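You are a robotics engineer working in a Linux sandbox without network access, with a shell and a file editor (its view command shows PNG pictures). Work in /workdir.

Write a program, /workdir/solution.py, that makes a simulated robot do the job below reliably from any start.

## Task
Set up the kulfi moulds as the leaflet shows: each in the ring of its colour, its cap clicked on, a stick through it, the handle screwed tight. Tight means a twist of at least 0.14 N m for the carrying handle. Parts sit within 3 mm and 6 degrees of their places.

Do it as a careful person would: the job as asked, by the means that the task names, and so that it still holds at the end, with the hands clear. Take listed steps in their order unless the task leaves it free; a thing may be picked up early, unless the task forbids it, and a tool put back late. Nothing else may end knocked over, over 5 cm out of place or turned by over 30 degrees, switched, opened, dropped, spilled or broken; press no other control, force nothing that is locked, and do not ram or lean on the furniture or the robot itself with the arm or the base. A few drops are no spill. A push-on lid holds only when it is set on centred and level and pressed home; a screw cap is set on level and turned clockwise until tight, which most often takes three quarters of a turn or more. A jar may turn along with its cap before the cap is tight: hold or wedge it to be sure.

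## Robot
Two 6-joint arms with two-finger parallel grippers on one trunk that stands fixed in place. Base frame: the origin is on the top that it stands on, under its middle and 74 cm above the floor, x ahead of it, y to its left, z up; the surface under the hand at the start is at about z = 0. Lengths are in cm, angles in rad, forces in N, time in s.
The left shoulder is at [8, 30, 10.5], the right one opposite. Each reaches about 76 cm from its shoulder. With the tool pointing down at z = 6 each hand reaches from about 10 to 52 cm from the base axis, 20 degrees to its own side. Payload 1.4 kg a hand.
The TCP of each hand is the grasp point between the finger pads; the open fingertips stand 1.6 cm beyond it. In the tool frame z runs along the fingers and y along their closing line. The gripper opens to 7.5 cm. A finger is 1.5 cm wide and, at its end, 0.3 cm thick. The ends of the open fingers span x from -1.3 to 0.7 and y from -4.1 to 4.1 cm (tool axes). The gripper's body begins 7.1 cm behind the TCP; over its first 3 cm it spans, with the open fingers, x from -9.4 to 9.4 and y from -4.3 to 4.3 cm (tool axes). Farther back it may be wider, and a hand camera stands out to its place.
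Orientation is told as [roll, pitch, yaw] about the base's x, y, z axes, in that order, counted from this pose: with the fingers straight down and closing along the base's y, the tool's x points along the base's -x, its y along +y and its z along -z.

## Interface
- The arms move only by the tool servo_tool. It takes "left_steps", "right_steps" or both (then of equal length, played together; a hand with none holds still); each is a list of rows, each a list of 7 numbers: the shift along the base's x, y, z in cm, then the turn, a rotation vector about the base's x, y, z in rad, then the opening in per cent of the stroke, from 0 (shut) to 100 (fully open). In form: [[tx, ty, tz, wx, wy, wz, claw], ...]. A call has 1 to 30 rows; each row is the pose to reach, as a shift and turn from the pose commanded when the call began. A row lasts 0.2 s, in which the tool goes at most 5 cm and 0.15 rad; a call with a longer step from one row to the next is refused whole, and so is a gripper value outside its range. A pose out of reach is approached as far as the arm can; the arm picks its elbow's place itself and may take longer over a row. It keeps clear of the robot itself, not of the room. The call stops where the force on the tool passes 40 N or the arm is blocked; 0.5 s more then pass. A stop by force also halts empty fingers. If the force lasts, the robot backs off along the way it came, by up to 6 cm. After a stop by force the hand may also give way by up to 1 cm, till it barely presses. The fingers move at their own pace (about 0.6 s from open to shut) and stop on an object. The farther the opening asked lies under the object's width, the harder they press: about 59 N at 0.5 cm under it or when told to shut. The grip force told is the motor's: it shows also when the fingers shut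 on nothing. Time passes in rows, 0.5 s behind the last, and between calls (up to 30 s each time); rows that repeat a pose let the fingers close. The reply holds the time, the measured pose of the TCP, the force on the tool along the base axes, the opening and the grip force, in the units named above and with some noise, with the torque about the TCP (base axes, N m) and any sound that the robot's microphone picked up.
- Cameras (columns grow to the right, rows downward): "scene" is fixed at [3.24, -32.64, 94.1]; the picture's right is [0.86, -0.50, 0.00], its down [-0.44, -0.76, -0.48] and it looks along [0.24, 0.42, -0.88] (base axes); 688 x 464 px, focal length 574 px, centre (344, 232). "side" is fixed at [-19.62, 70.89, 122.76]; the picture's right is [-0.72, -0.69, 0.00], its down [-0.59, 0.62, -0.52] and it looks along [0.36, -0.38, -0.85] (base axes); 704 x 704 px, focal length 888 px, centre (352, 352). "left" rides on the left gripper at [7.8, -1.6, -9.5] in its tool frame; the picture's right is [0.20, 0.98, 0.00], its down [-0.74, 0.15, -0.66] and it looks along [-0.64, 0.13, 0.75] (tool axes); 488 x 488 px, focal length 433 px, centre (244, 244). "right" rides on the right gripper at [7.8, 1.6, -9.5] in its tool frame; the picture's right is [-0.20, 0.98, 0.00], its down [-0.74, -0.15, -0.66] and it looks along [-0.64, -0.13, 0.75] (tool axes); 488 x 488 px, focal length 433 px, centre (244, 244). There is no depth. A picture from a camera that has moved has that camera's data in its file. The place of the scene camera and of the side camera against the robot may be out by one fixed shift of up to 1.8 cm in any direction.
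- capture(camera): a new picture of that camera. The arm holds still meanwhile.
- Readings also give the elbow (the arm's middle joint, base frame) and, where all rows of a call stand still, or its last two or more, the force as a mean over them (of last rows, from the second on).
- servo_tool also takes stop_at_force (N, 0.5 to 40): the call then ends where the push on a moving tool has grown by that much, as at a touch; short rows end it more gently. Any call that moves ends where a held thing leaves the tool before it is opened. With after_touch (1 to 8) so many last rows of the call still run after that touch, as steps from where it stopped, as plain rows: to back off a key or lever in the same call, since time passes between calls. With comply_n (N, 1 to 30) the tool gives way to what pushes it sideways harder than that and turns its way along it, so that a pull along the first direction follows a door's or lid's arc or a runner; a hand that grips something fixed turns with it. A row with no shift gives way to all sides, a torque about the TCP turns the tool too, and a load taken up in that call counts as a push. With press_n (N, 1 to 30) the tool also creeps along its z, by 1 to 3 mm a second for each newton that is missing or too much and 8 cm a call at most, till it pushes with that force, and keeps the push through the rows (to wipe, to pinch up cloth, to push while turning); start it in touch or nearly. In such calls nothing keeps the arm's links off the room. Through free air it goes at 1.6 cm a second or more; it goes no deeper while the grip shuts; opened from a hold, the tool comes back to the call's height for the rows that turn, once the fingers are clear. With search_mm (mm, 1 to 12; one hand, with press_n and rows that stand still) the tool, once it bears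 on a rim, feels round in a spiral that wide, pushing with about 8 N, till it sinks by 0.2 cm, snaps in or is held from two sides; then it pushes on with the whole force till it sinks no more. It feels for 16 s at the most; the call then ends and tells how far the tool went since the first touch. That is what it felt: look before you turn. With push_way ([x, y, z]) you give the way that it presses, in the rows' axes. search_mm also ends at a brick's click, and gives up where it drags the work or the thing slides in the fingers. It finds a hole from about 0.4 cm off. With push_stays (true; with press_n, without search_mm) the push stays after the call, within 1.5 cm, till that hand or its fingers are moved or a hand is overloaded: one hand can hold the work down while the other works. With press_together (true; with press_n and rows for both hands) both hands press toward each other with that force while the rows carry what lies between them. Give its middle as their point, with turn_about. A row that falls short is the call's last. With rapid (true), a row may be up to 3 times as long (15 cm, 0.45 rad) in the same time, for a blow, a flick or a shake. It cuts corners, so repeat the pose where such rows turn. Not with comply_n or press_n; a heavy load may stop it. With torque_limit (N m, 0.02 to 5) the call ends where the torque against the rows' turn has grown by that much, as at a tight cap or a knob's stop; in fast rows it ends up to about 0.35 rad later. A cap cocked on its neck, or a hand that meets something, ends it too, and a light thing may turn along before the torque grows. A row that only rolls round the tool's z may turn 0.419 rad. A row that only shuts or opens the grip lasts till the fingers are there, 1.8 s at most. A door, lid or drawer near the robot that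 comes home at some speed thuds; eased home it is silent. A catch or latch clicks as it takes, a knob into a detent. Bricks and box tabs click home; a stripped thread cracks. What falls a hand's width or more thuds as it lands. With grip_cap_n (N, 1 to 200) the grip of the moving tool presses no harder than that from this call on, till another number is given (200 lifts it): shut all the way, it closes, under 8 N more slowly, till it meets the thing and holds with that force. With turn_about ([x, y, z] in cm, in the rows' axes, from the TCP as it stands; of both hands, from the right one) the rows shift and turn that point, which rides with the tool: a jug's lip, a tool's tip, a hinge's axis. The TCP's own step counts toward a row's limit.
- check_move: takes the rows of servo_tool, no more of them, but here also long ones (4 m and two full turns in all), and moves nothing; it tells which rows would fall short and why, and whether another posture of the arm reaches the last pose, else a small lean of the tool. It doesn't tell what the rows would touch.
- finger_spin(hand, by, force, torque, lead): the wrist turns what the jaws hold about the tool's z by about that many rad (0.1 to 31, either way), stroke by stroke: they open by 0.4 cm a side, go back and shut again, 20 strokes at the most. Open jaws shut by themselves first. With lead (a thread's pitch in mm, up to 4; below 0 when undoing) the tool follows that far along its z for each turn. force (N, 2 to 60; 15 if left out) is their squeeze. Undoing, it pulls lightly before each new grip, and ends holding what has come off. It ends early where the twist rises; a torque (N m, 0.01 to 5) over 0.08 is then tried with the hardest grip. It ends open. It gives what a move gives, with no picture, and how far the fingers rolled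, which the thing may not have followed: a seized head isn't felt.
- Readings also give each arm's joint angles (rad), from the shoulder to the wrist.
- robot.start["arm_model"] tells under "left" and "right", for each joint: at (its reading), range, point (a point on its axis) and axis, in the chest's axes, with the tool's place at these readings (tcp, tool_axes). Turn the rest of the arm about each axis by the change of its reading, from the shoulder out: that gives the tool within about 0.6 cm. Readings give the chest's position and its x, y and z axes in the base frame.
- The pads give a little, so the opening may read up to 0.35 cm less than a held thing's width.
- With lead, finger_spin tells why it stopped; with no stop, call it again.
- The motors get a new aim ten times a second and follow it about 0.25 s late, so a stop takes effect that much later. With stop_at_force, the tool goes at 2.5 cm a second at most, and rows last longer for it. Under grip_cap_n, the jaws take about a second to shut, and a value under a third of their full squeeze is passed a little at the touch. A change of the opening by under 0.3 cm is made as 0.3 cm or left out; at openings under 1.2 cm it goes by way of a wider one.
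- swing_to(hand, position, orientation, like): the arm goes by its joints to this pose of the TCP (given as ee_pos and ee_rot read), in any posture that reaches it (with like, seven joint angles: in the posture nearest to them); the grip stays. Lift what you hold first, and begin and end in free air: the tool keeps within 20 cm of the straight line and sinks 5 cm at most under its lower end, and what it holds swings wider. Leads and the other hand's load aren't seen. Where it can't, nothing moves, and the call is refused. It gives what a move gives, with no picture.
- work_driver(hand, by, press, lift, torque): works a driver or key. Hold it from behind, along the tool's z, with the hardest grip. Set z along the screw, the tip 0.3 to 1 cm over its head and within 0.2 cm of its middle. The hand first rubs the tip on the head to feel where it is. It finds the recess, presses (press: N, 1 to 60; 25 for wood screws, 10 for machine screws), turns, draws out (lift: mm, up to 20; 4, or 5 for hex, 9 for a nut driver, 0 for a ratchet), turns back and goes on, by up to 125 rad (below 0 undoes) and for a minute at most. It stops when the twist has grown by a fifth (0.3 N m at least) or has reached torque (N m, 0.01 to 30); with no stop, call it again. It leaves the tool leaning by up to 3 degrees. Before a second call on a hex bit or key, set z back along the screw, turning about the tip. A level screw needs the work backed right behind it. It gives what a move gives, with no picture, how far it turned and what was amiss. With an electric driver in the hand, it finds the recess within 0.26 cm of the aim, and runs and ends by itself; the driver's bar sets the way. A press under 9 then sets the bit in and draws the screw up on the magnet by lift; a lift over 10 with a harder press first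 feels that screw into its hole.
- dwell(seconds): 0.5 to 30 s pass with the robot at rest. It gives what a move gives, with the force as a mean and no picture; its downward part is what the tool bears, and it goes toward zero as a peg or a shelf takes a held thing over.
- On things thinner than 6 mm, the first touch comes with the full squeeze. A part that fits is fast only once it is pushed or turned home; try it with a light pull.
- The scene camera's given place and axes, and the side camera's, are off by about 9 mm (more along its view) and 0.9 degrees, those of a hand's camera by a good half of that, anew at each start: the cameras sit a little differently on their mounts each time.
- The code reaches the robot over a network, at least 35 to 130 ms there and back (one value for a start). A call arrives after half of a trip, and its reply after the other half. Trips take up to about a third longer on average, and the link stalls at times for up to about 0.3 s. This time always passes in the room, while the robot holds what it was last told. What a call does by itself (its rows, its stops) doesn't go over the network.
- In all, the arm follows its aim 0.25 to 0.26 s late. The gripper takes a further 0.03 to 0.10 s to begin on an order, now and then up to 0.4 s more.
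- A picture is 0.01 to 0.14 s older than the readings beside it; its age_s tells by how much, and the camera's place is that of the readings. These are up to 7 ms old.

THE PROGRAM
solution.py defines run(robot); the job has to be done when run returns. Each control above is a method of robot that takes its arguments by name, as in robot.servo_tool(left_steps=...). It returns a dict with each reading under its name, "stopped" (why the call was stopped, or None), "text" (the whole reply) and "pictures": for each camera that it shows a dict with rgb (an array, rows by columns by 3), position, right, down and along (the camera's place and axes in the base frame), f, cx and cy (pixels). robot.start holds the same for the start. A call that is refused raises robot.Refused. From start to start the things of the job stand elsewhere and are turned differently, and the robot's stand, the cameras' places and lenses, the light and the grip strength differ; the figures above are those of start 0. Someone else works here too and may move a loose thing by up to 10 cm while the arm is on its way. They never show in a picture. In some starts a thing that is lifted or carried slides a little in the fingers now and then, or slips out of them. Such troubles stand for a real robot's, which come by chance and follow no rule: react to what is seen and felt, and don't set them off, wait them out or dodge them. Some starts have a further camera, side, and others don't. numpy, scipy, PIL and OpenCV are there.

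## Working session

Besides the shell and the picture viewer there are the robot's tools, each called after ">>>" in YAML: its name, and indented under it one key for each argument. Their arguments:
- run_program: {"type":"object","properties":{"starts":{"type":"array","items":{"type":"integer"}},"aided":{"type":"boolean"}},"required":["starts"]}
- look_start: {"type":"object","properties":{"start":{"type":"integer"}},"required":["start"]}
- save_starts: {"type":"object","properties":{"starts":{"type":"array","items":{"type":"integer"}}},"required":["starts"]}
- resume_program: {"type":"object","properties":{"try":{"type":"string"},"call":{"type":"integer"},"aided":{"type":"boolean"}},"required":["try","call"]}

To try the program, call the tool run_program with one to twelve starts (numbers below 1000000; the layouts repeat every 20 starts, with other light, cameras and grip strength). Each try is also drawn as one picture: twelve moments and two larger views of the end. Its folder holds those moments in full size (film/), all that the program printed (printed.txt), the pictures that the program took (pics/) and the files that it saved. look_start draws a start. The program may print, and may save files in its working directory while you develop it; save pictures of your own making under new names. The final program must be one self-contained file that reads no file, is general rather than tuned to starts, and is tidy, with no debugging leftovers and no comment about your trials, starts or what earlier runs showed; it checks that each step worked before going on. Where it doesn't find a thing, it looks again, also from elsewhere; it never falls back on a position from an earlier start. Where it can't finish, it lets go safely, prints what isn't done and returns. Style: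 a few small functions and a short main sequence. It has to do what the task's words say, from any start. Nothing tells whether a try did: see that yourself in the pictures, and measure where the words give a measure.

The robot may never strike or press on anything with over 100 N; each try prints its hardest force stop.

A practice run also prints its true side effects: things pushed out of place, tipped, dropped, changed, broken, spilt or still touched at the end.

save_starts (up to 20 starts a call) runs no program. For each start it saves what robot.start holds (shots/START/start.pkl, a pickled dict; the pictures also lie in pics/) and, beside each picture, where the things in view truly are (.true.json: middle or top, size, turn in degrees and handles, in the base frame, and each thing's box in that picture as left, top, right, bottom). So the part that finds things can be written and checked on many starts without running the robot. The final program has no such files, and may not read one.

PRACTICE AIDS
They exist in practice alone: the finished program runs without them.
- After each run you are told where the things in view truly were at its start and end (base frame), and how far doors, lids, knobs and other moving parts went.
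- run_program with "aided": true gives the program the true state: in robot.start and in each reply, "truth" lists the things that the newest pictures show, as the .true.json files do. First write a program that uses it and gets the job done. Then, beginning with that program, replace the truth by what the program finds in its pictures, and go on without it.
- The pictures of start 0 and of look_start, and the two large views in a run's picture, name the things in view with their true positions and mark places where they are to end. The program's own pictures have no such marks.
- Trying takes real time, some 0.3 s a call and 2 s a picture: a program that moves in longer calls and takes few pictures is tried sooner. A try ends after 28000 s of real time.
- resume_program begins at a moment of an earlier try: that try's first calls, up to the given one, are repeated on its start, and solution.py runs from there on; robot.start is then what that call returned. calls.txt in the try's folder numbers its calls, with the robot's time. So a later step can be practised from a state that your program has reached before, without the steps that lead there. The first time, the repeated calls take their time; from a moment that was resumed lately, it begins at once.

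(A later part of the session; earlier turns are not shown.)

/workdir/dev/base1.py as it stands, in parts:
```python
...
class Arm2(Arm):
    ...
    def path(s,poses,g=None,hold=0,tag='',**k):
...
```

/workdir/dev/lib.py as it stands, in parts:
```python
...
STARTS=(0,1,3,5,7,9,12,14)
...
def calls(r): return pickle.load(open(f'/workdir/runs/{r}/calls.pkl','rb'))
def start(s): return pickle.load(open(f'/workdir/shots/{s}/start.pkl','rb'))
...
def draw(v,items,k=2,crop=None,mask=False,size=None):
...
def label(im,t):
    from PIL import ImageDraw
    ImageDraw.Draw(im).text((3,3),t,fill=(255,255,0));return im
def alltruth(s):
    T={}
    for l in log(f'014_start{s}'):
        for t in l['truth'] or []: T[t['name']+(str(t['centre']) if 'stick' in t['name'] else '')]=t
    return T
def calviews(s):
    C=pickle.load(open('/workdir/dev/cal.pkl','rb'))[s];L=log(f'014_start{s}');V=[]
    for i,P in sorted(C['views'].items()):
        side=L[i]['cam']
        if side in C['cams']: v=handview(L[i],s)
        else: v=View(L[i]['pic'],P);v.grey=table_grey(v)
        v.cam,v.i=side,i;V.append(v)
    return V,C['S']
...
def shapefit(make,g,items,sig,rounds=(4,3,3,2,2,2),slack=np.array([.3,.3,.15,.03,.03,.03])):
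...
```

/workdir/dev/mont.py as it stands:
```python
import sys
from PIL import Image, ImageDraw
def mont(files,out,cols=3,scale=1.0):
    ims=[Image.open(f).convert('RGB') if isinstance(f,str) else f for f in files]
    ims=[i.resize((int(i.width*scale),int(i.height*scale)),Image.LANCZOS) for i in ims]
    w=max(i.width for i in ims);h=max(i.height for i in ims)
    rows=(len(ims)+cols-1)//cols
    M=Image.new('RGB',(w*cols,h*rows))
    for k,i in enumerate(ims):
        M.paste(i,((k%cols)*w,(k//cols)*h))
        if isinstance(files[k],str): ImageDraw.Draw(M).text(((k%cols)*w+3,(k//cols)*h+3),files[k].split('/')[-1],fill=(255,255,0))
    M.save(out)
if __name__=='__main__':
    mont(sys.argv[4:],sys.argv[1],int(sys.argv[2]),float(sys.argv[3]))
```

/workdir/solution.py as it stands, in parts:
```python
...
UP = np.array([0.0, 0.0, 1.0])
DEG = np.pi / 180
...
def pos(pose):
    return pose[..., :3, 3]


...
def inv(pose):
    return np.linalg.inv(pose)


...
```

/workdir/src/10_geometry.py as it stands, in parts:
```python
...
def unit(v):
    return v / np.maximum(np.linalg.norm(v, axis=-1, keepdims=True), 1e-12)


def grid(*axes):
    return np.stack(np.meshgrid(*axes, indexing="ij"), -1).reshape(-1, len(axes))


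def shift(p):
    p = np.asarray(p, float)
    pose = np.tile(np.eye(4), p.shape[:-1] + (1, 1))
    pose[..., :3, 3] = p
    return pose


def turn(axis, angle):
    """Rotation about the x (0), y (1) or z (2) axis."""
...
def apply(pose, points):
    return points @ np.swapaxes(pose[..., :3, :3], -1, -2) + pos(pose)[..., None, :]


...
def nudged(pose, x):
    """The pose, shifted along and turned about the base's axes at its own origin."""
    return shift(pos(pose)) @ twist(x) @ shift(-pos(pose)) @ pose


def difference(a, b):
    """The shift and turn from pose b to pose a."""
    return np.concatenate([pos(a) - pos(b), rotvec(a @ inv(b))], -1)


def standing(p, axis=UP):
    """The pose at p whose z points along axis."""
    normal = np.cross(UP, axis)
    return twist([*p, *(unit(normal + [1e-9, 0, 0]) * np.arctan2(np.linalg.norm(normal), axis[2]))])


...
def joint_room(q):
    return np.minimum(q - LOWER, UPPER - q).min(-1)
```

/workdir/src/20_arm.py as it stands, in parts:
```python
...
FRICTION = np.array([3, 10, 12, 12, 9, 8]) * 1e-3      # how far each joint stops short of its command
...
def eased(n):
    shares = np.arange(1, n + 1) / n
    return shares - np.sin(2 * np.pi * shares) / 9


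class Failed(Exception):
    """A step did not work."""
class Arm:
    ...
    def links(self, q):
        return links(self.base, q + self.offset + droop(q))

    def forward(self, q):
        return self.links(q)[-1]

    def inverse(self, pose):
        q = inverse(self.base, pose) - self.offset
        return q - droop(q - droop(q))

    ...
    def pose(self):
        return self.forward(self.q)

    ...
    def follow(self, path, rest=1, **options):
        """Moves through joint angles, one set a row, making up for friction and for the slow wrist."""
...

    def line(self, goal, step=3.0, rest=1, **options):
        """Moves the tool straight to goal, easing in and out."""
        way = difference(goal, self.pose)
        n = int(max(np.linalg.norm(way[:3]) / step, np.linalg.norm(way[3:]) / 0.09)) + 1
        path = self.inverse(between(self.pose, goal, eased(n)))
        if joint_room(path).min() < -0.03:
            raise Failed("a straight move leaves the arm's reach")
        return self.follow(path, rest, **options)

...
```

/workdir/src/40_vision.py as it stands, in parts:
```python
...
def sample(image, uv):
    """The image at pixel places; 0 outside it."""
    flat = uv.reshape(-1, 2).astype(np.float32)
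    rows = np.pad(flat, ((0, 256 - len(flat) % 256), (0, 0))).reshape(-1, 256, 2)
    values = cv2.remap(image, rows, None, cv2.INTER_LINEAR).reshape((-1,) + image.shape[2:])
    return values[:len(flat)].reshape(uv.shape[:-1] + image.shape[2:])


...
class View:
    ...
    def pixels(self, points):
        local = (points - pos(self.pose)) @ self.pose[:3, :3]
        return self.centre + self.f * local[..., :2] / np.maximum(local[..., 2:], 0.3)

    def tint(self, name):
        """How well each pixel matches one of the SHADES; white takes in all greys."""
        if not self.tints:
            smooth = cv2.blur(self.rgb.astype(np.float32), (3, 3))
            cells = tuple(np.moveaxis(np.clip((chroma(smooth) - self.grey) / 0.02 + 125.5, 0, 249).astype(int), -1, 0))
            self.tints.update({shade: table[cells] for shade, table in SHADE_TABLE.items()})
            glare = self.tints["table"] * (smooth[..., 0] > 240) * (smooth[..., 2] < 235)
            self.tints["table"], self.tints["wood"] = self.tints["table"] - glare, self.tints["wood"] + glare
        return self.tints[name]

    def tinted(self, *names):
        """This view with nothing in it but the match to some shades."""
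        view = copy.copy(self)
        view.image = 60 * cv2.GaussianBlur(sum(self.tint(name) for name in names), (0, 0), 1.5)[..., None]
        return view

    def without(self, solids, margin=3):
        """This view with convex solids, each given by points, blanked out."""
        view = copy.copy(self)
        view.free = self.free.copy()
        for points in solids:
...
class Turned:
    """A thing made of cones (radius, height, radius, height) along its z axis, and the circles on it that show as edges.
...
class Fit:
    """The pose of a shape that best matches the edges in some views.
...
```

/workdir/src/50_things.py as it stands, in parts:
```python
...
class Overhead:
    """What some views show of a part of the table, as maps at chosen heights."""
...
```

View /workdir/v/m.png

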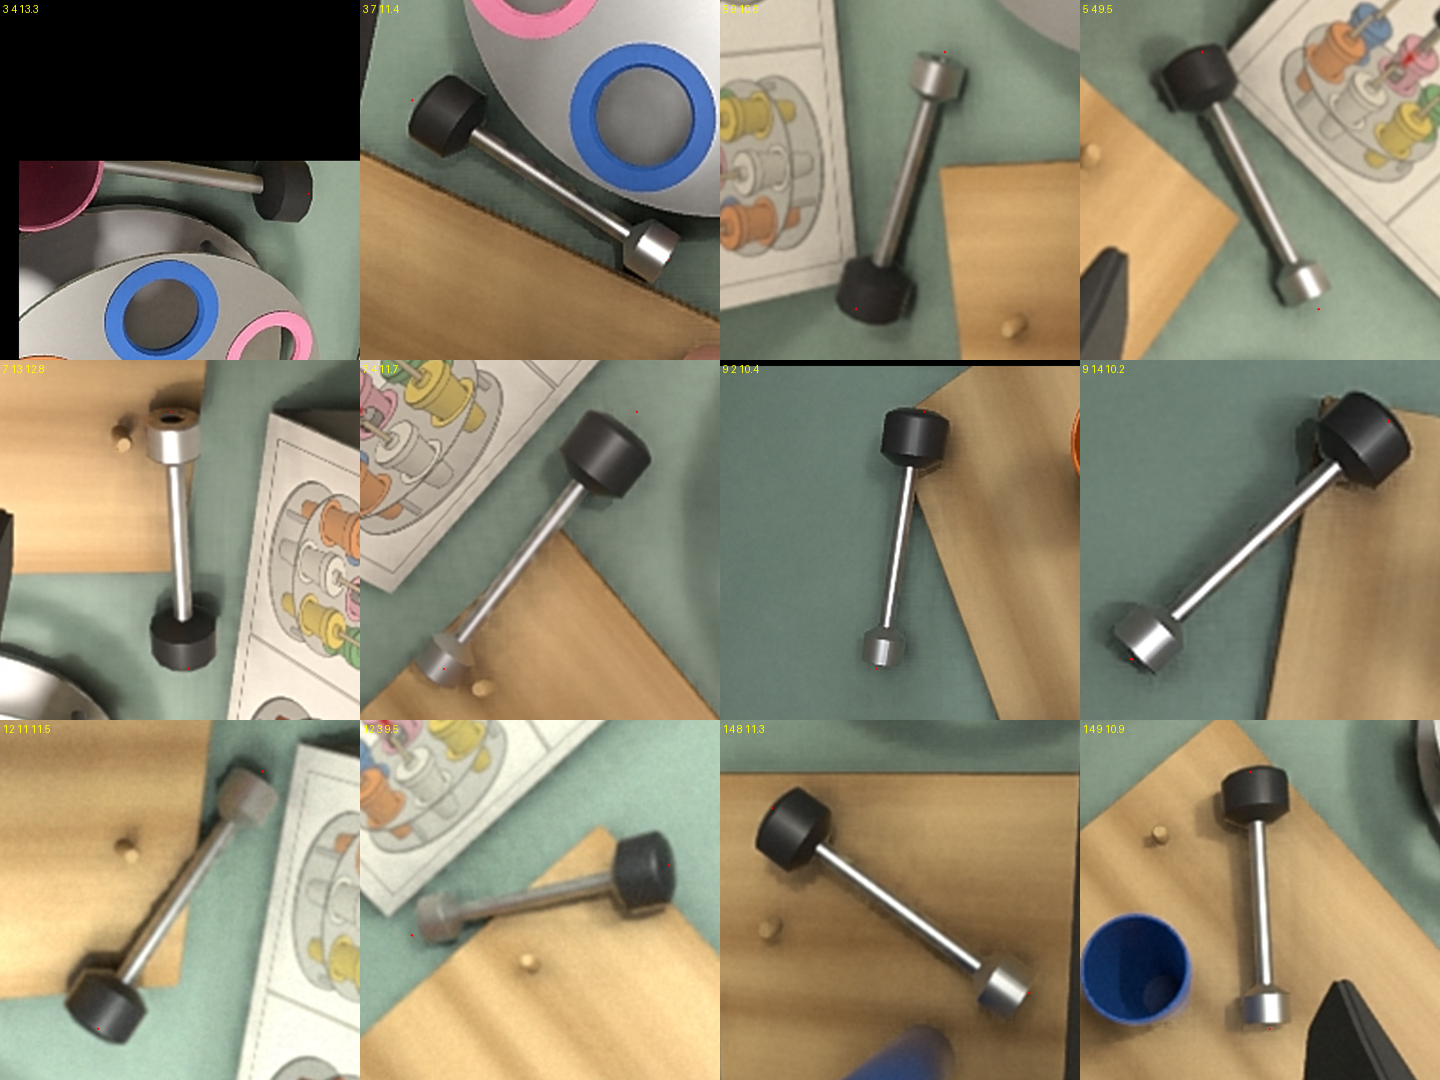

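```bash
cd /workdir && cat > dev/h3.py <<'E'
exec(open('dev/lib.py').read())
HP=pickle.load(open('/tmp/hp.pkl','rb'))
def make(g):
    rn,a,b,rr,c,d,rk,e,L,rt=g
    return Turned([(rn,0,rn,a),(rn,a,rr,b),(rr,b,rr,c),(rr+.1,c,rk,d),(rk,d,rk,e),(rk,e,rt,L)],[(rn,0),(rn,a),(rk,d),(rk,e),(rt,L)])
g=[1.1,1.4,2.1,.4,10,10.7,1.6,12.3,12.5,1.35]
items=[]
for s,P in HP.items():
    V,S=calviews(s);R=[]
    for v in V:
        uv=v.pixels(apply(P,np.outer(np.linspace(0,12.5,10),UP)))
        if sample(v.free,uv).min()>.9 and v.cam=='left': R.append(v)
    best=[]
    for v in R:
        f=max([Fit(make(g),nudged(P,[*d,0,0,0]),[v],[1,1,.3,.05,.05,.1],(10,8,6,4,3,2,2)) for d in grid([-.6,0,.6],[-.6,0,.6],[-.4,.3])],key=lambda f:f.support)
        if f.support>.55: best.append((v,f))
    if len(best)>1:
        f=Fit(make(g),best[0][1].pose,[v for v,_ in best],[1,1,1,.1,.1,.1],(10,8,6,4,3,2,2),1.5)
        print(s,len(best),[round(f.support,2) for _,f in best],f.support,pos(f.pose),pos(f.pose@shift([0,0,12.5])))
        for v,_ in best:
            h=Fit(make(g),f.pose,[v],[.3,.3,.02,.01,.01,.03],(5,4,3,2,2))
            if h.support>.55: items.append((v,h.pose))
g,PP=shapefit(make,g,items,[.3]*10,slack=np.array([.3,.3,.02,.01,.01,.03]))
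mont([draw(v,[(make(g),p)],4,1.2,size=480) for (v,_),p in list(zip(items,PP))[::3][:6]],'v/m.png',3,1)
E
python3 dev/h3.py
```

```text
3 2 [np.float64(0.71), np.float64(0.63)] 0.6388434267560672 [25.6  28.47 -0.9 ] [37.91 26.49 -0.1 ]
5 3 [np.float64(0.7), np.float64(0.72), np.float64(0.68)] 0.6397831044643688 [46.47 19.64 -1.15] [52.35 30.63 -0.21]
7 3 [np.float64(0.6), np.float64(0.76), np.float64(0.67)] 0.5459283902408604 [41.04 37.61 -0.43] [42.94 25.25 -0.33]
9 3 [np.float64(0.63), np.float64(0.63), np.float64(0.66)] 0.5652044178034024 [31.61 62.09 -1.46] [41.33 54.56  0.81]
12 2 [np.float64(0.55), np.float64(0.69)] 0.5727928775616715 [49.32 38.8   1.42] [43.45 27.79  0.73]
14 3 [np.float64(0.6), np.float64(0.72), np.float64(0.66)] 0.5834111915340936 [32.7  33.3   1.91] [42.85 26.12  0.63]
g [1.06, 1.395, 2.159, 0.393, 10.066, 10.622, 1.568, 12.353, 12.628, 0.975] sd [0.008, 0.008, 0.026, 0.004, 0.019, 0.011, 0.004, 0.011, 0.023, 0.057] support 0.65 mean x [ 0.   -0.04  0.   -0.   -0.    0.  ] sd [0.04 0.07 0.   0.   0.   0.01]
```

View /workdir/v/m.png

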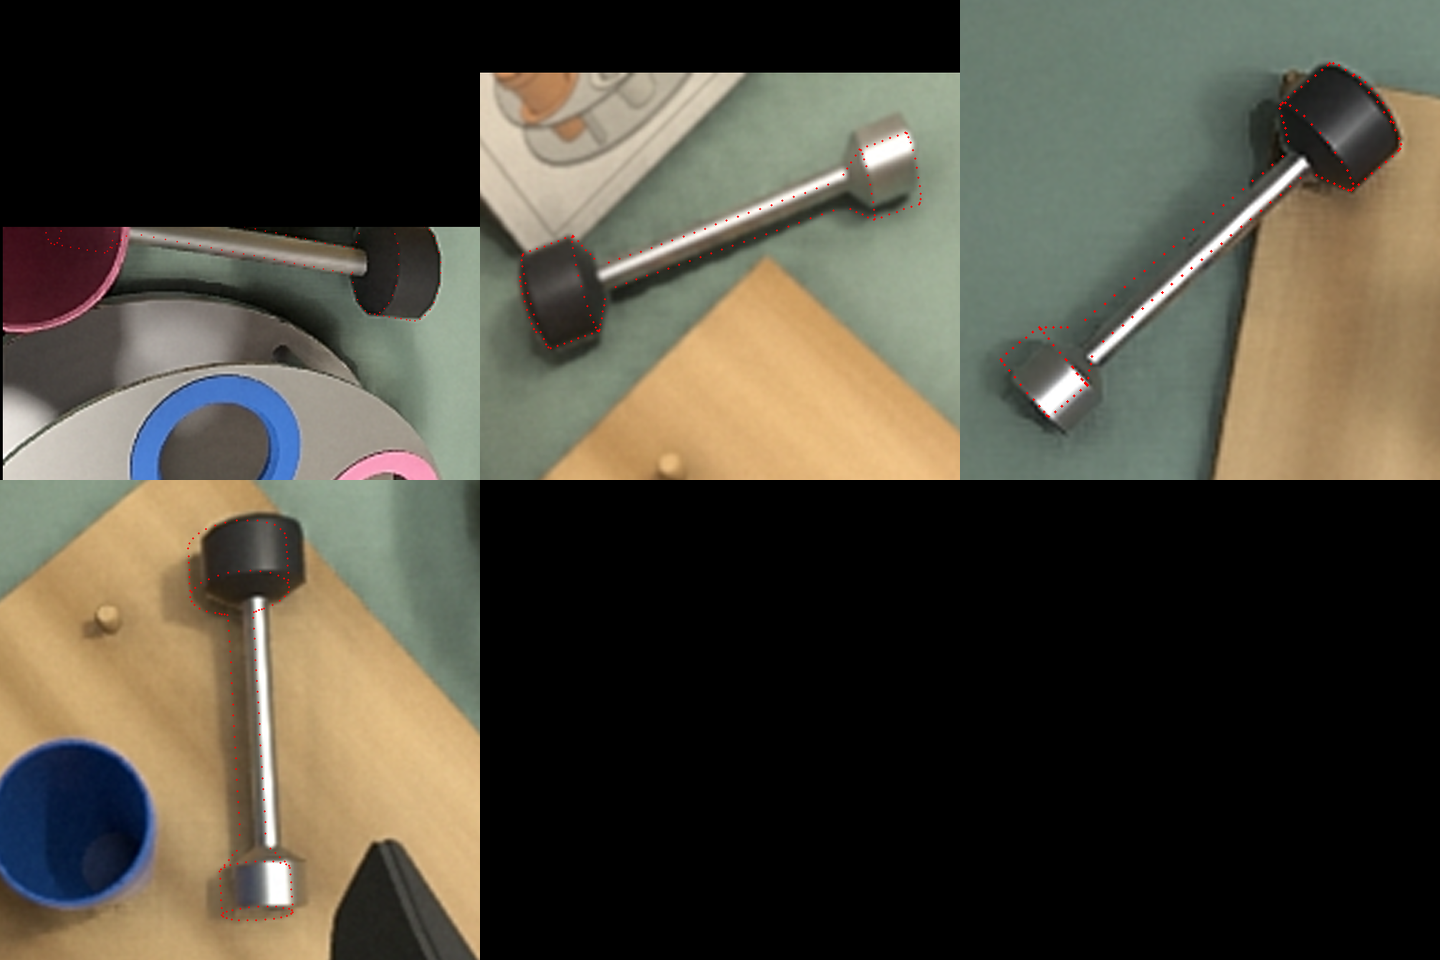

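```bash
cd /workdir && cat > /tmp/a.py <<'E'
exec(open('dev/lib.py').read())
import os
for r in sorted(os.listdir('runs')):
    if not os.path.exists(f'runs/{r}/calls.pkl'): continue
    C=calls(r);last={};t=0;P=None
    for i,(n,k,o) in enumerate(C):
        t=o.get('time_s',t)
        if 'left_ee_pos' in o: P=(o['left_ee_pos'],o['right_ee_pos'])
        for x in o.get('truth') or []:
            if 'stick' in x['name']: continue
            c=np.array(x['centre']);p=last.get(x['name'])
            if p is not None and np.linalg.norm(c-p[0])>2 and (r.startswith('014') or 'stand' in x['name']): print(r,i,round(t),x['name'],p,c,x['yaw'],P)
            last[x['name']]=(c,round(t),x['yaw'])
E
python3 /tmp/a.py; cat runs/004_start2/printed.txt | head -20; for r in 004_start0 004_start2 004_start3 005_start0 005_start2; do ls runs/$r; done | head -20
```

```text
006_start0 1 1 kulfi stand (array([33. , 21. ,  3.3]), 0, -90.0) [27.3 21.7  3.3] -92.0 ([36.7, 29.36, 19.22], [39.84, -29.49, 12.23])
Traceback (most recent call last):
  File "solution.py", line 106, in run
    cmd({s:q0[s]+k*.006*np.array([1,1,-1,2,2,2]) for s in A},2)
    ~~~^^^^^^^^^^^^^^^^^^^^^^^^^^^^^^^^^^^^^^^^^^^^^^^^^^^^^^^^
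  File "solution.py", line 95, in cmd
    o=robot.servo_tool(**k);CALLS[-1][1]['q']={s:qs[s].copy() for s in qs}
  File "solution.py", line 78, in f
    o=getattr(s._r,n)(**k);CALLS.append((n,k,{a:b for a,b in o.items() if a!='pictures'}));return o
Refused: row 1 steps farther than a row can; nothing moved
calls.txt
film
film.png
pics
printed.txt
solution.py
calls.txt
film
film.png
pics
printed.txt
solution.py
calls.txt
film
film.png
pics
printed.txt
solution.py
calls.pkl
calls.txt
```

```bash
cd /workdir && cat > /tmp/a.py <<'E'
exec(open('dev/lib.py').read())
ims=[]
for s in range(20):
    if s==10: continue
    st=start(s);p=st['pictures'].get('side') or st['pictures']['scene']
    ims.append(label(Image.fromarray(p['rgb']).resize((380,380),Image.LANCZOS),str(s)))
mont(ims,'v/m.png',5,1)
E
python3 /tmp/a.py
```

```text
(no output)
```

View /workdir/v/m.png

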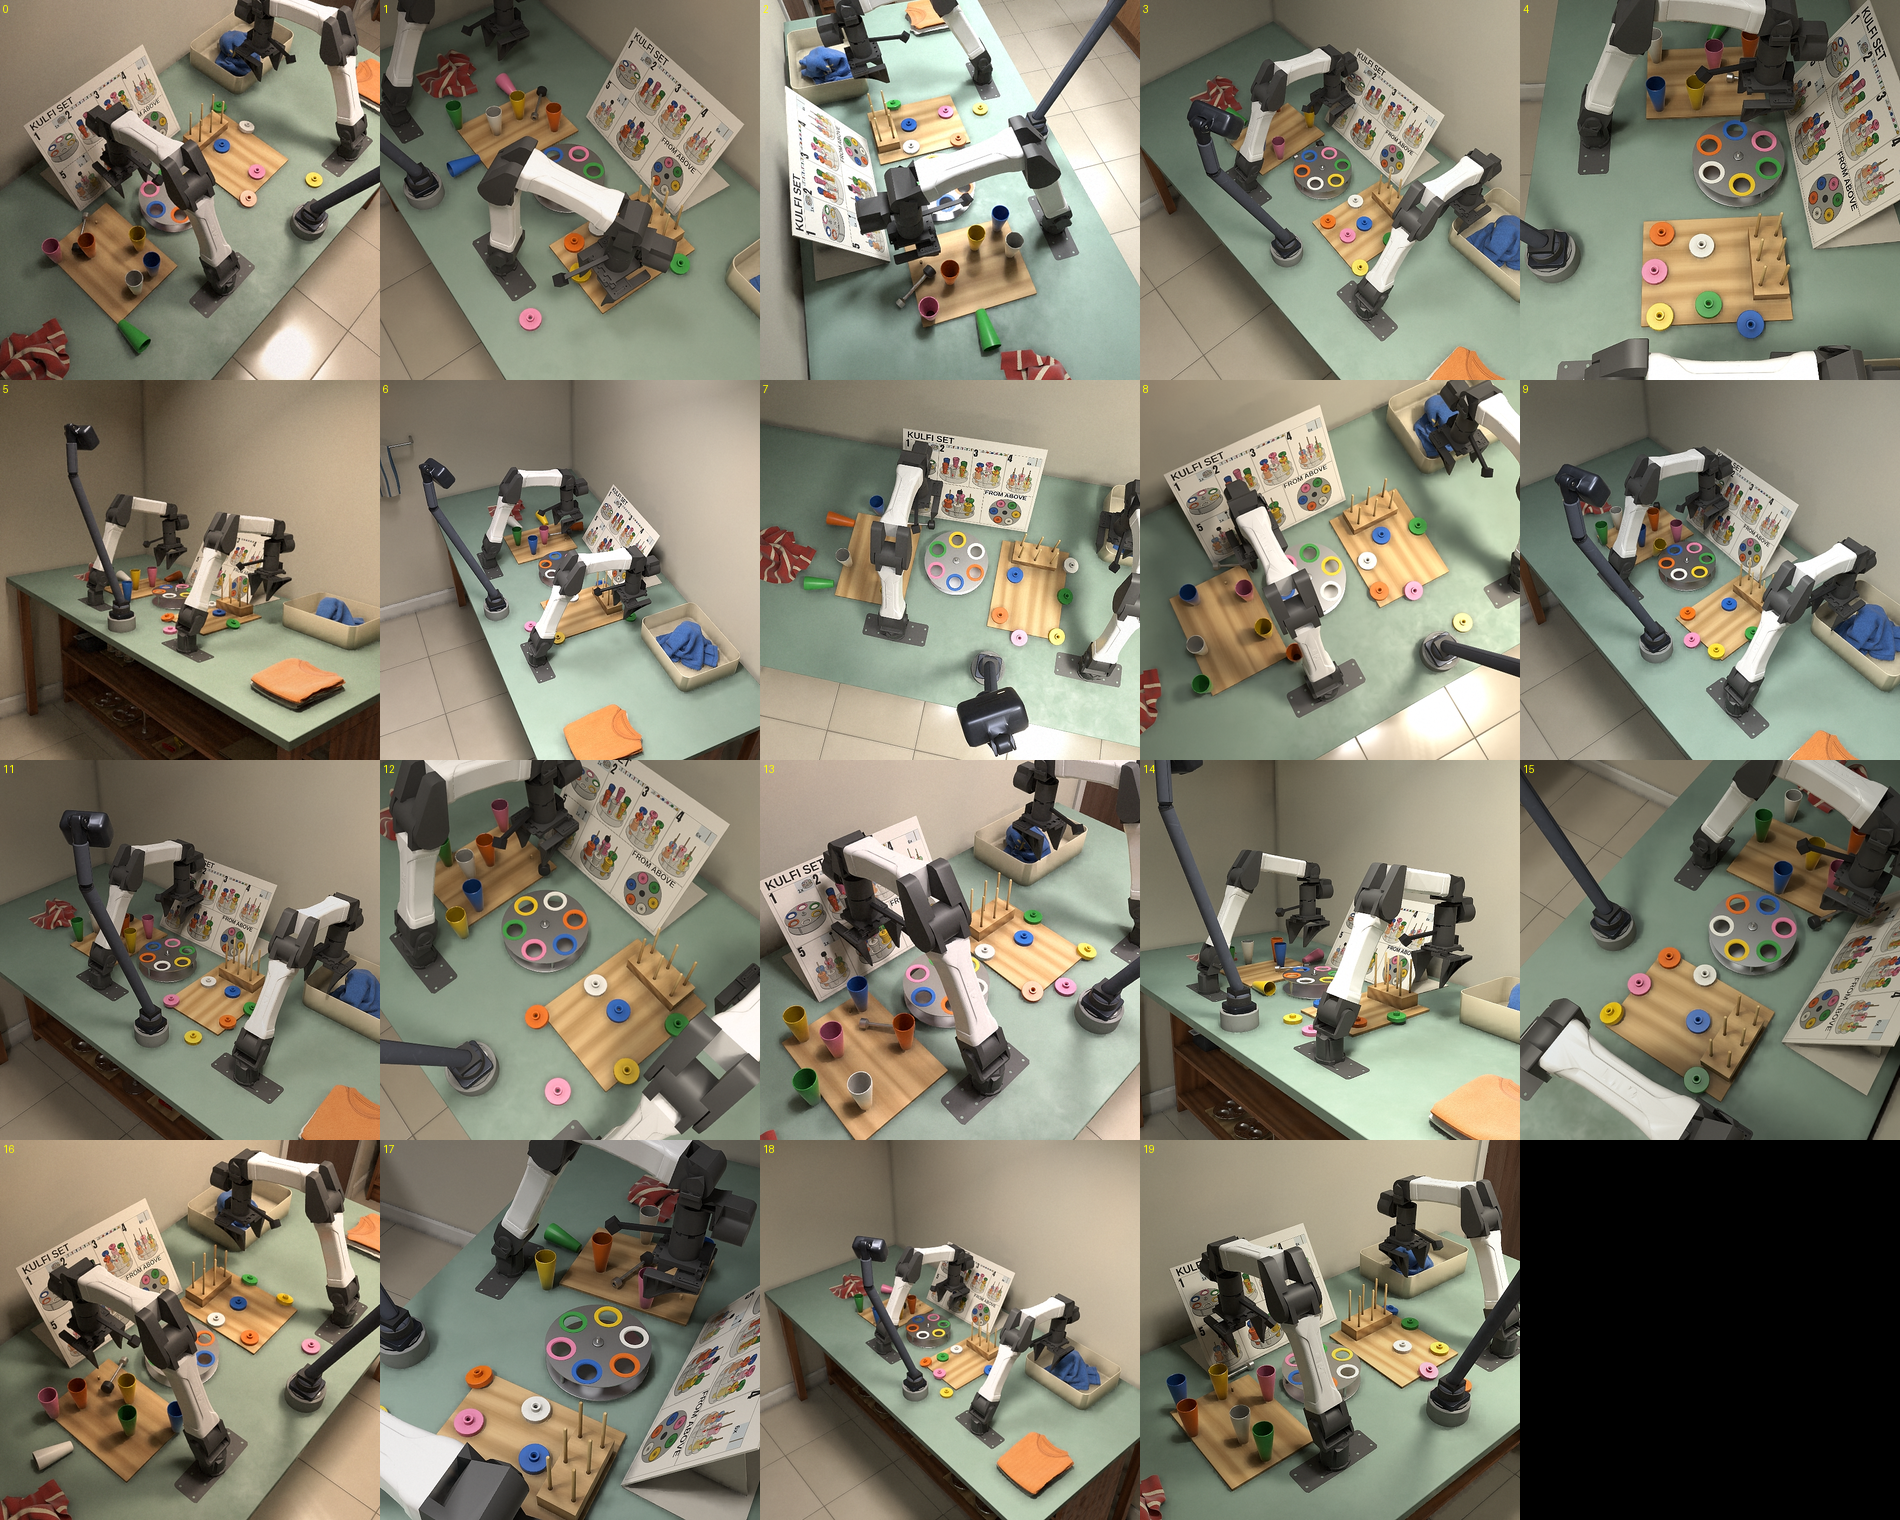

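```bash
cd /workdir && cp -r src /tmp/src_old && cat > src/30_room.py <<'E'


# ---------------------------------------------------------------- keeping clear

# Balls (x, y, z, radius) that cover the robot. A finger's y counts outward from its pad.
FINGER_BALLS = np.array([
    [0.35, 0.15, 1.3, 0.35], [-0.45, 0.15, 1.2, 0.4], [0.2, 0.3, 0.1, 0.45], [-1.2, 0.3, 0.1, 0.5],
    [0.1, 0.45, -1.4, 0.6], [-2.4, 0.45, -1.3, 0.6], [-0.2, 1.0, -3.1, 1.0], [-1.9, 1.0, -3.1, 1.0], [-3.7, 1.0, -3.3, 1.0],
    [-0.8, 2.0, -5.7, 1.8], [-3.3, 2.0, -5.7, 1.8], [-5.8, 2.0, -6.2, 1.7], [-8.2, 2.0, -6.4, 1.6]])
BODY_BALLS = np.array([
    [-1.3, 2.3, -8.6, 2.2], [-1.3, -2.3, -8.6, 2.2], [-7.5, 2.3, -8.6, 2.2], [-7.5, -2.3, -8.6, 2.2], [-1, 0, -9, 1.9], [-4.4, 0, -9.3, 2.2],
    [-4.4, 0, -11.5, 3.3], [-4.4, 0, -15.5, 3.3], [1.5, 0.8, -11.8, 1.3], [4.5, 1.2, -11, 1.4], [7.8, 1.6, -9.8, 2.3]])
LINK_BALLS = [np.array([[0, 0, -6, 5.5], [0, 0, 0, 5.0], [0, 0, 7, 4.0], [0, 0, 14, 4.0], [0, 0, 20, 4.5]]),
              np.array([[0, 0, 0, 5.5], [6, 0, 5, 4.5], [12, 0, 6, 3.5], [18, 0, 6, 3.5]]),
              np.array([[0, 0, 0, 4.5]]), np.array([[0, 0, 3, 3.5], [0, 0, 6.5, 3.3]])]
NO_BALLS = np.zeros((0, 4))


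def carried(pose, balls):
    points = apply(pose, balls[:, :3])
    return np.concatenate([points, np.broadcast_to(balls[:, 3:], points.shape[:-1] + (1,))], -1).astype(np.float32)


def hand_balls(side, opening):
    finger = FINGER_BALLS + [0, opening / 2, 0, 0]
    return np.vstack([finger, finger * [1, -1, 1, 1], BODY_BALLS * [1, -1 if side == "left" else 1, 1, 1]])


def corner_gap(a, b):
    return np.where((a > 0) & (b > 0), np.sqrt(a * a + b * b), np.maximum(a, b))


class Solid:
    """A box about its pose, grown sideways by a radius: a cylinder if it has no width. It never counts as nearer than least."""

    def __init__(self, pose, half, radius=0.0, least=-99.0):
        self.pose, self.half, self.radius, self.least = pose, np.float32(half), radius, least
        self.back = inv(pose).astype(np.float32)

    def gap(self, points):
        x, y, z = abs(self.back[:3, :3] @ points.reshape(-1, 3).T + self.back[:3, 3:]) - self.half[:, None]
        return corner_gap(corner_gap(x, y) - self.radius, z).reshape(points.shape[:-1])

    @property
    def corners(self):
        box = np.unique(grid(*np.outer(self.half, [-1, 1])), axis=0)
        return apply(self.pose, (box[:, None] + pos(turn(2, np.arange(12) * 30 * DEG) @ shift([self.radius, 0, 0]))).reshape(-1, 3))


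def rod(a, b, radius):
    a, b = np.asarray(a, float), np.asarray(b, float)
    return Solid(standing((a + b) / 2, unit(b - a)), (0, 0, np.linalg.norm(b - a) / 2), radius)


POLE = [rod((0, 0, 0), (0, 0, 5), 6), rod((0, 0, 5), (0, 0, 12), 4.5), rod((0, 0, 8), (-12, 0, 45), 4.5)]


def arm_solids(arm):
    shoulder, elbow, _, wrist, tool = arm.links(arm.q)
    return [Solid(arm.nominal @ shift([0, 0, -10]), (4.2, 10.5, 0.5)), rod(pos(arm.nominal) - 10.5 * UP, pos(arm.nominal) + 4 * UP, 5.5),
            rod(pos(shoulder), pos(elbow), 5), Solid(elbow @ shift([0, 0, 2]), (5.5, 5, 7.5)), Solid(elbow @ shift([15, 0, 6]), (14, 4, 4.5)),
            Solid(wrist @ shift([-2, 0, 3]), (7, 4, 7)), Solid(tool @ shift([-4.3, 0, -8]), (5.5, 6.5, 9.7)),
            rod(*apply(tool, np.array([[0, 0, -11.5], [10, 0, -10]])), 3.5)]


class Room:
    """Solids that one arm has to keep clear of."""

    def __init__(self, arm, solids):
        self.arm, self.solids = arm, solids

    def gaps(self, q, opening, load=NO_BALLS):
        """At joint angles q, how far the arm with its load (balls in the tool frame) is from itself and from each solid."""
        frames = self.arm.links(q)
        hand = carried(frames[-1], np.vstack([hand_balls(self.arm.side, opening), load]))
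        arm = np.concatenate([carried(frame, balls) for frame, balls in zip(frames, LINK_BALLS)], -2)
        apart = np.linalg.norm(hand[..., None, :3] - arm[..., None, :8, :3], axis=-1) - hand[..., None, 3] - arm[..., None, :8, 3]
        balls = np.concatenate([hand, arm[..., 2:, :]], -2)
        points, radii = np.ascontiguousarray(balls[..., :3]), balls[..., 3]
        gaps = [np.maximum((solid.gap(points) - radii).min(-1), solid.least) for solid in self.solids]
        return np.stack([apart.min((-1, -2)) - 1] + gaps, -1)

    def route(self, goal, load, stops, margin=2.5):
        """The shortest clear way through joint space: straight, or by one or two of the stops."""
        def length(a, b):
            return np.linalg.norm((a - b) * [1.6, 1.2, 1.2, 1, 0.8, 0.7], axis=-1)

        def clear(a, b):
            q = a[..., None, :] + np.linspace(0, 1, 24)[1:-1, None] * (b - a)[..., None, :]
            away = np.linalg.norm(pos(arm.forward(q))[..., None, :] - pos(ends), axis=-1)
            needed = np.minimum(margin, (end_gaps + 0.2 * away[..., None]).min(-2))
            return (self.gaps(q, opening, load) > needed).all((-1, -2))

        arm, start, opening = self.arm, self.arm.q, max(self.arm.width, self.arm.opening)
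        ends, end_gaps = arm.forward(np.array([start, goal])), self.gaps(np.array([start, goal]), opening, load)
        end_gaps = np.minimum(0.75 * end_gaps, end_gaps) - 0.15
        if clear(start, goal):
            return [goal]
        raised = [shift([*(back * unit(pos(arm.base) - pos(end))[:2]), up]) @ end @ turn(1, -tilt * DEG)
                  for end in ends for up in (3, 7, 12, 17) for tilt in (-20, 0, 15, 30) for back in (0, 7)]
        stops = np.vstack([arm.inverse(np.array(raised)), stops[np.argsort(length(stops, start) + length(stops, goal))[:60]]])
        stops = stops[joint_room(stops) > 0.04]
        stops = stops[self.gaps(stops, opening, load).min(-1) > margin * 0.6]
        first, last = stops[clear(start, stops)], stops[clear(stops, goal)]
        total = length(start, first)[:, None] + length(first[:, None], last) + length(last, goal) + 0.3 * (first[:, None] != last).any(-1)
        i, j = np.unravel_index(np.argsort(total, axis=None)[:400], total.shape)
        for n in range(0, len(i), 20):
            a, b = first[i[n:n + 20]], last[j[n:n + 20]]
            for k in np.flatnonzero(clear(a, b)):
                return [a[k], goal] if (a[k] == b[k]).all() else [a[k], b[k], goal]
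        raise Failed("no clear way for the arm")
E
python3 - <<'E'
import re
p='/workdir/src/20_arm.py';s=open(p).read()
s=s.replace('''    def line(self, goal''','''    def swing(self, stops):
        """Moves through free air from one set of joint angles to the next."""
        path = []
        for a, b in zip([self.q] + stops, stops):
            poses = self.forward(a + np.outer(np.linspace(0, 1, 9), b - a))
            steps = difference(poses[1:], poses[:-1])
            rows = np.maximum(np.linalg.norm(steps[:, :3], axis=1) / 2.9, np.linalg.norm(steps[:, 3:], axis=1) / 0.085).sum()
            path.extend(a + np.outer(eased(int(max(rows, abs(b - a).max() / 0.12)) + 1), b - a))
        arrived = self.follow(np.array(path))
        self.aim = self.q + np.clip(self.aim - self.q, -2.5 * FRICTION, 2.5 * FRICTION)
        return arrived

    def line(self, goal''')
open(p,'w').write(s)
E
cat > dev/g1.py <<'E'
exec(open('dev/lib.py').read())
ims=[]
for s in STARTS:
    V,S=calviews(s);O=Overhead(V,(-4,S[1,3]-55),(66,S[1,3]+58))
    def sh(n,z): m=O.map(n,z);return m[...,0]/(m[...,1]+1e-3)
    im=np.dstack([sh('wood',.9),sh('table',.5),sh('white',.5)]).clip(0,1)[::-1,::-1]
    ims.append(label(Image.fromarray((im*255).astype(np.uint8)).resize((226*3,140*3),Image.NEAREST),str(s)))
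mont(ims,'v/m.png',2,1)
E
python3 dev/g1.py
```

```text
(no output)
```

View /workdir/v/m.png

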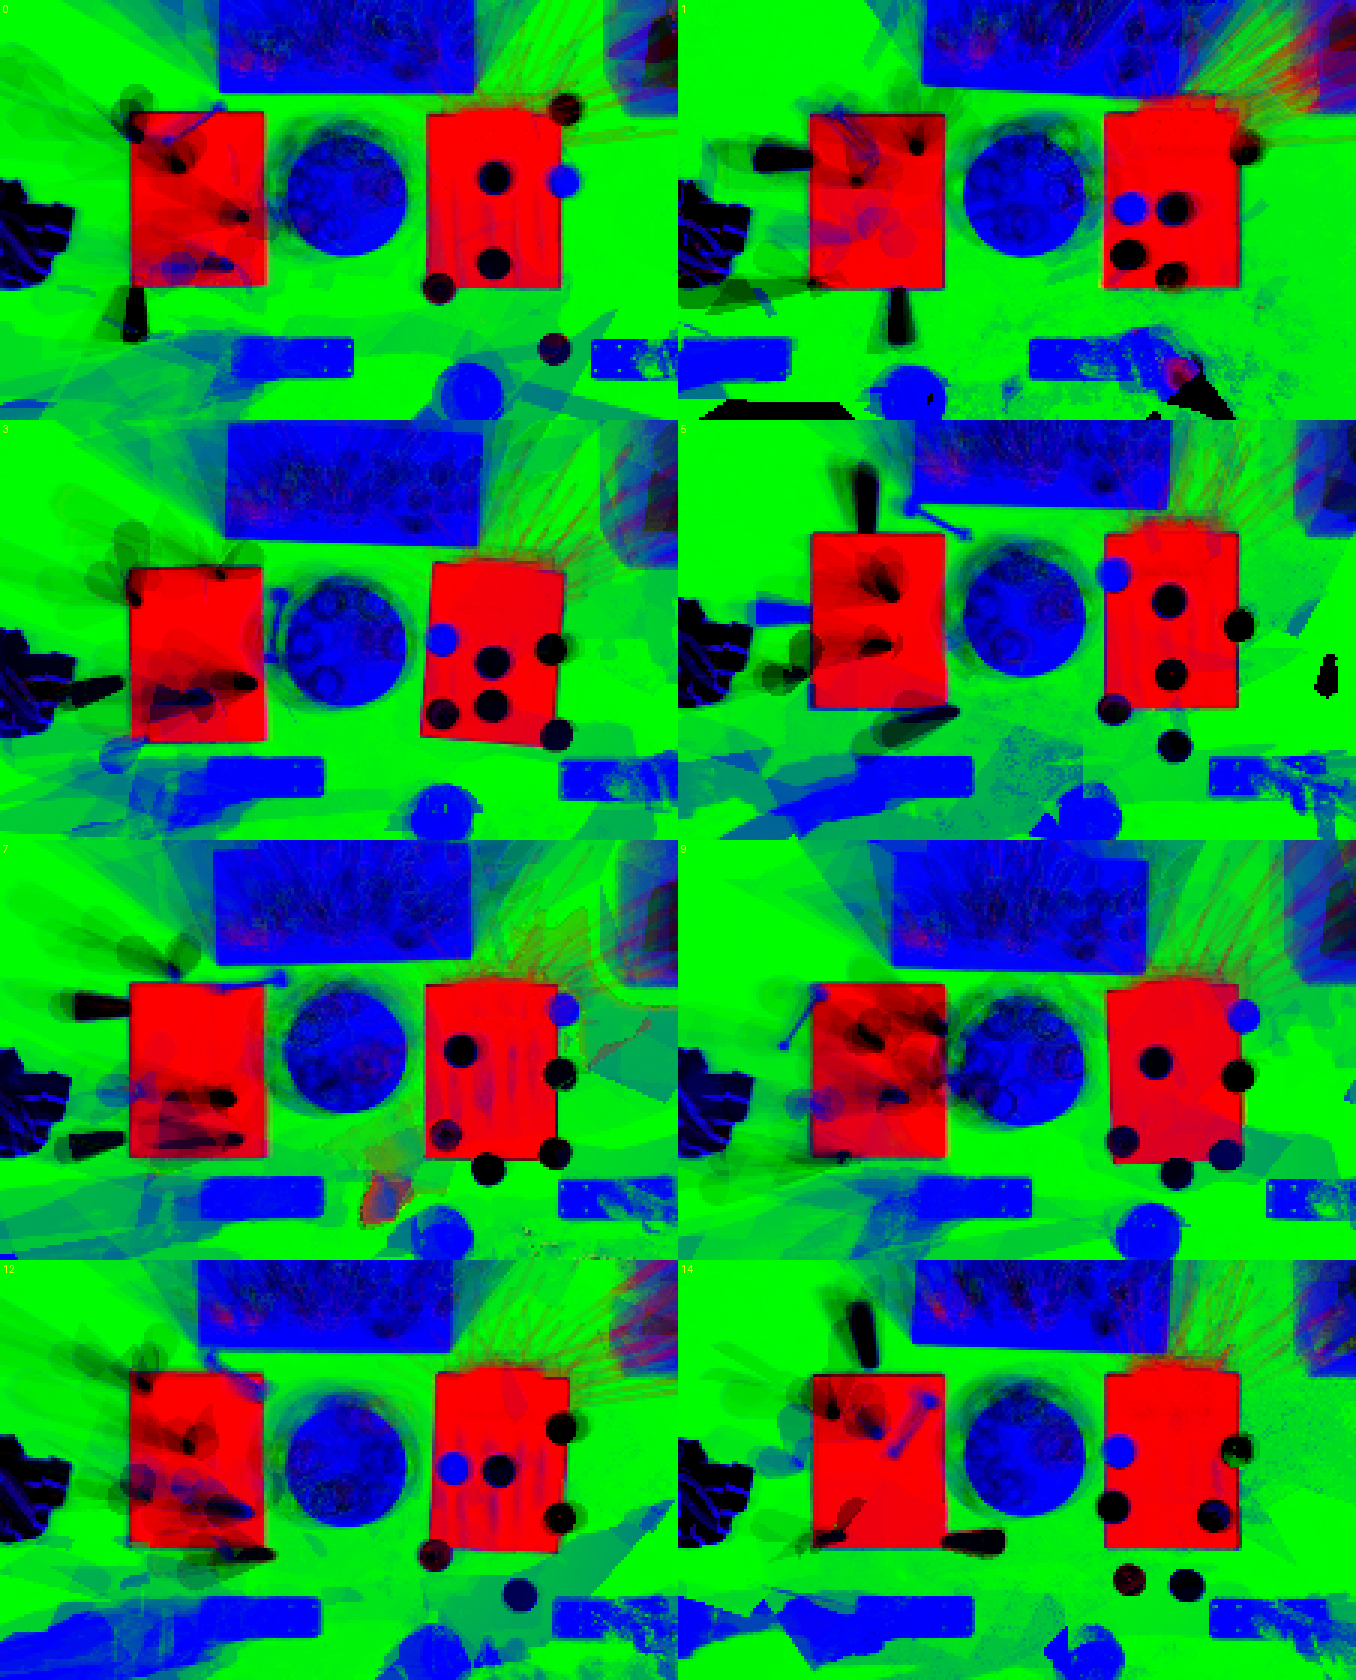

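```bash
cd /workdir && python3 - <<'E'
p='/workdir/src/40_vision.py';s=open(p).read()
s=s.replace('''            self.tints["table"], self.tints["wood"] = self.tints["table"] - glare, self.tints["wood"] + glare
        return self.tints[name]
''','''            self.tints["table"], self.tints["wood"] = self.tints["table"] - glare, self.tints["wood"] + glare
        if name == "upright" and name not in self.tints:
            self.tints[name] = self.upright_lines()
        return self.tints[name]

    def upright_lines(self):
        """How strongly each pixel lies on a thin upright line."""
        rays = np.dstack([(np.dstack(np.indices(self.free.shape)[::-1]) - self.centre) / self.f, np.ones_like(self.free)])
        along = unit(self.pose[2, :2] - rays[..., :2] * self.pose[2, 2]).astype(np.float32)[..., None]
        down, right = np.gradient(self.image, axis=(0, 1))
        lines = np.linalg.norm(right * along[:, :, 1] - down * along[:, :, 0], axis=2) - np.linalg.norm(right * along[:, :, 0] + down * along[:, :, 1], axis=2)
        return np.tanh(cv2.GaussianBlur(lines, (0, 0), 2.5).clip(0) / 5)
''')
open(p,'w').write(s)
E
cat > dev/g2.py <<'E'
exec(open('dev/lib.py').read())
ims=[]
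for s in STARTS:
    V,S=calviews(s);O=Overhead(V,(25,S[1,3]-42),(58,S[1,3]-9))
    m=sum(O.map('upright',z) for z in(6,8,10,12,14));im=(m[...,0]/(m[...,1]+1e-3))[::-1,::-1]
    print(s,pos(S),im.max(),sorted([tuple(t['centre'][:2])+(t['yaw'],) for n,t in alltruth(s).items() if 'stick' in n]))
    ims.append(label(Image.fromarray((im*300).clip(0,255).astype(np.uint8)).convert('RGB').resize((264,264),Image.NEAREST),str(s)))
mont(ims,'v/m.png',4,1)
E
python3 dev/g2.py
```

```text
0 [33. 21.  0.] 0.82664526 [(40.7, -8.5, 90.0), (40.7, -3.5, 90.0), (40.7, 1.5, 90.0), (44.7, -8.5, 90.0), (44.7, -3.5, 90.0), (44.7, 1.5, 90.0)]
1 [ 33.  -18.9   0. ] 0.90424633 [(40.7, -48.5, 90.0), (40.7, -43.5, 90.0), (40.7, -38.5, 90.0), (44.7, -48.5, 90.0), (44.7, -43.5, 90.0), (44.7, -38.5, 90.0)]
3 [28. 16.  0.] 0.92302406 [(34.8, -14.0, 86.0), (35.1, -9.0, 86.0), (35.5, -4.0, 86.0), (38.8, -14.3, 86.0), (39.1, -9.3, 86.0), (39.5, -4.3, 86.0)]
5 [33. 11.  0.] 0.8522188 [(40.7, -18.5, 90.0), (40.7, -13.5, 90.0), (40.7, -8.5, 90.0), (44.7, -18.5, 90.0), (44.7, -13.5, 90.0), (44.7, -8.5, 90.0)]
7 [30.3 15.7  0. ] 0.91887736 [(35.7, -13.5, 90.0), (35.7, -8.5, 90.0), (35.7, -3.5, 90.0), (39.7, -13.5, 90.0), (39.7, -8.5, 90.0), (39.7, -3.5, 90.0)]
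9 [28. 21.  0.] 0.8457674 [(34.9, 1.1, 93.0), (35.1, -3.9, 93.0), (35.3, -8.9, 93.0), (38.9, 1.3, 93.0), (39.1, -3.7, 93.0), (39.3, -8.7, 93.0)]
12 [31.3 15.3  0. ] 0.90598243 [(40.3, -15.5, 88.0), (40.5, -10.5, 88.0), (40.7, -5.5, 88.0), (44.3, -15.7, 88.0), (44.5, -10.7, 88.0), (44.7, -5.7, 88.0)]
14 [33. 11.  0.] 0.9230367 [(40.7, -18.5, 90.0), (40.7, -13.5, 90.0), (40.7, -8.5, 90.0), (44.7, -18.5, 90.0), (44.7, -13.5, 90.0), (44.7, -8.5, 90.0)]
```

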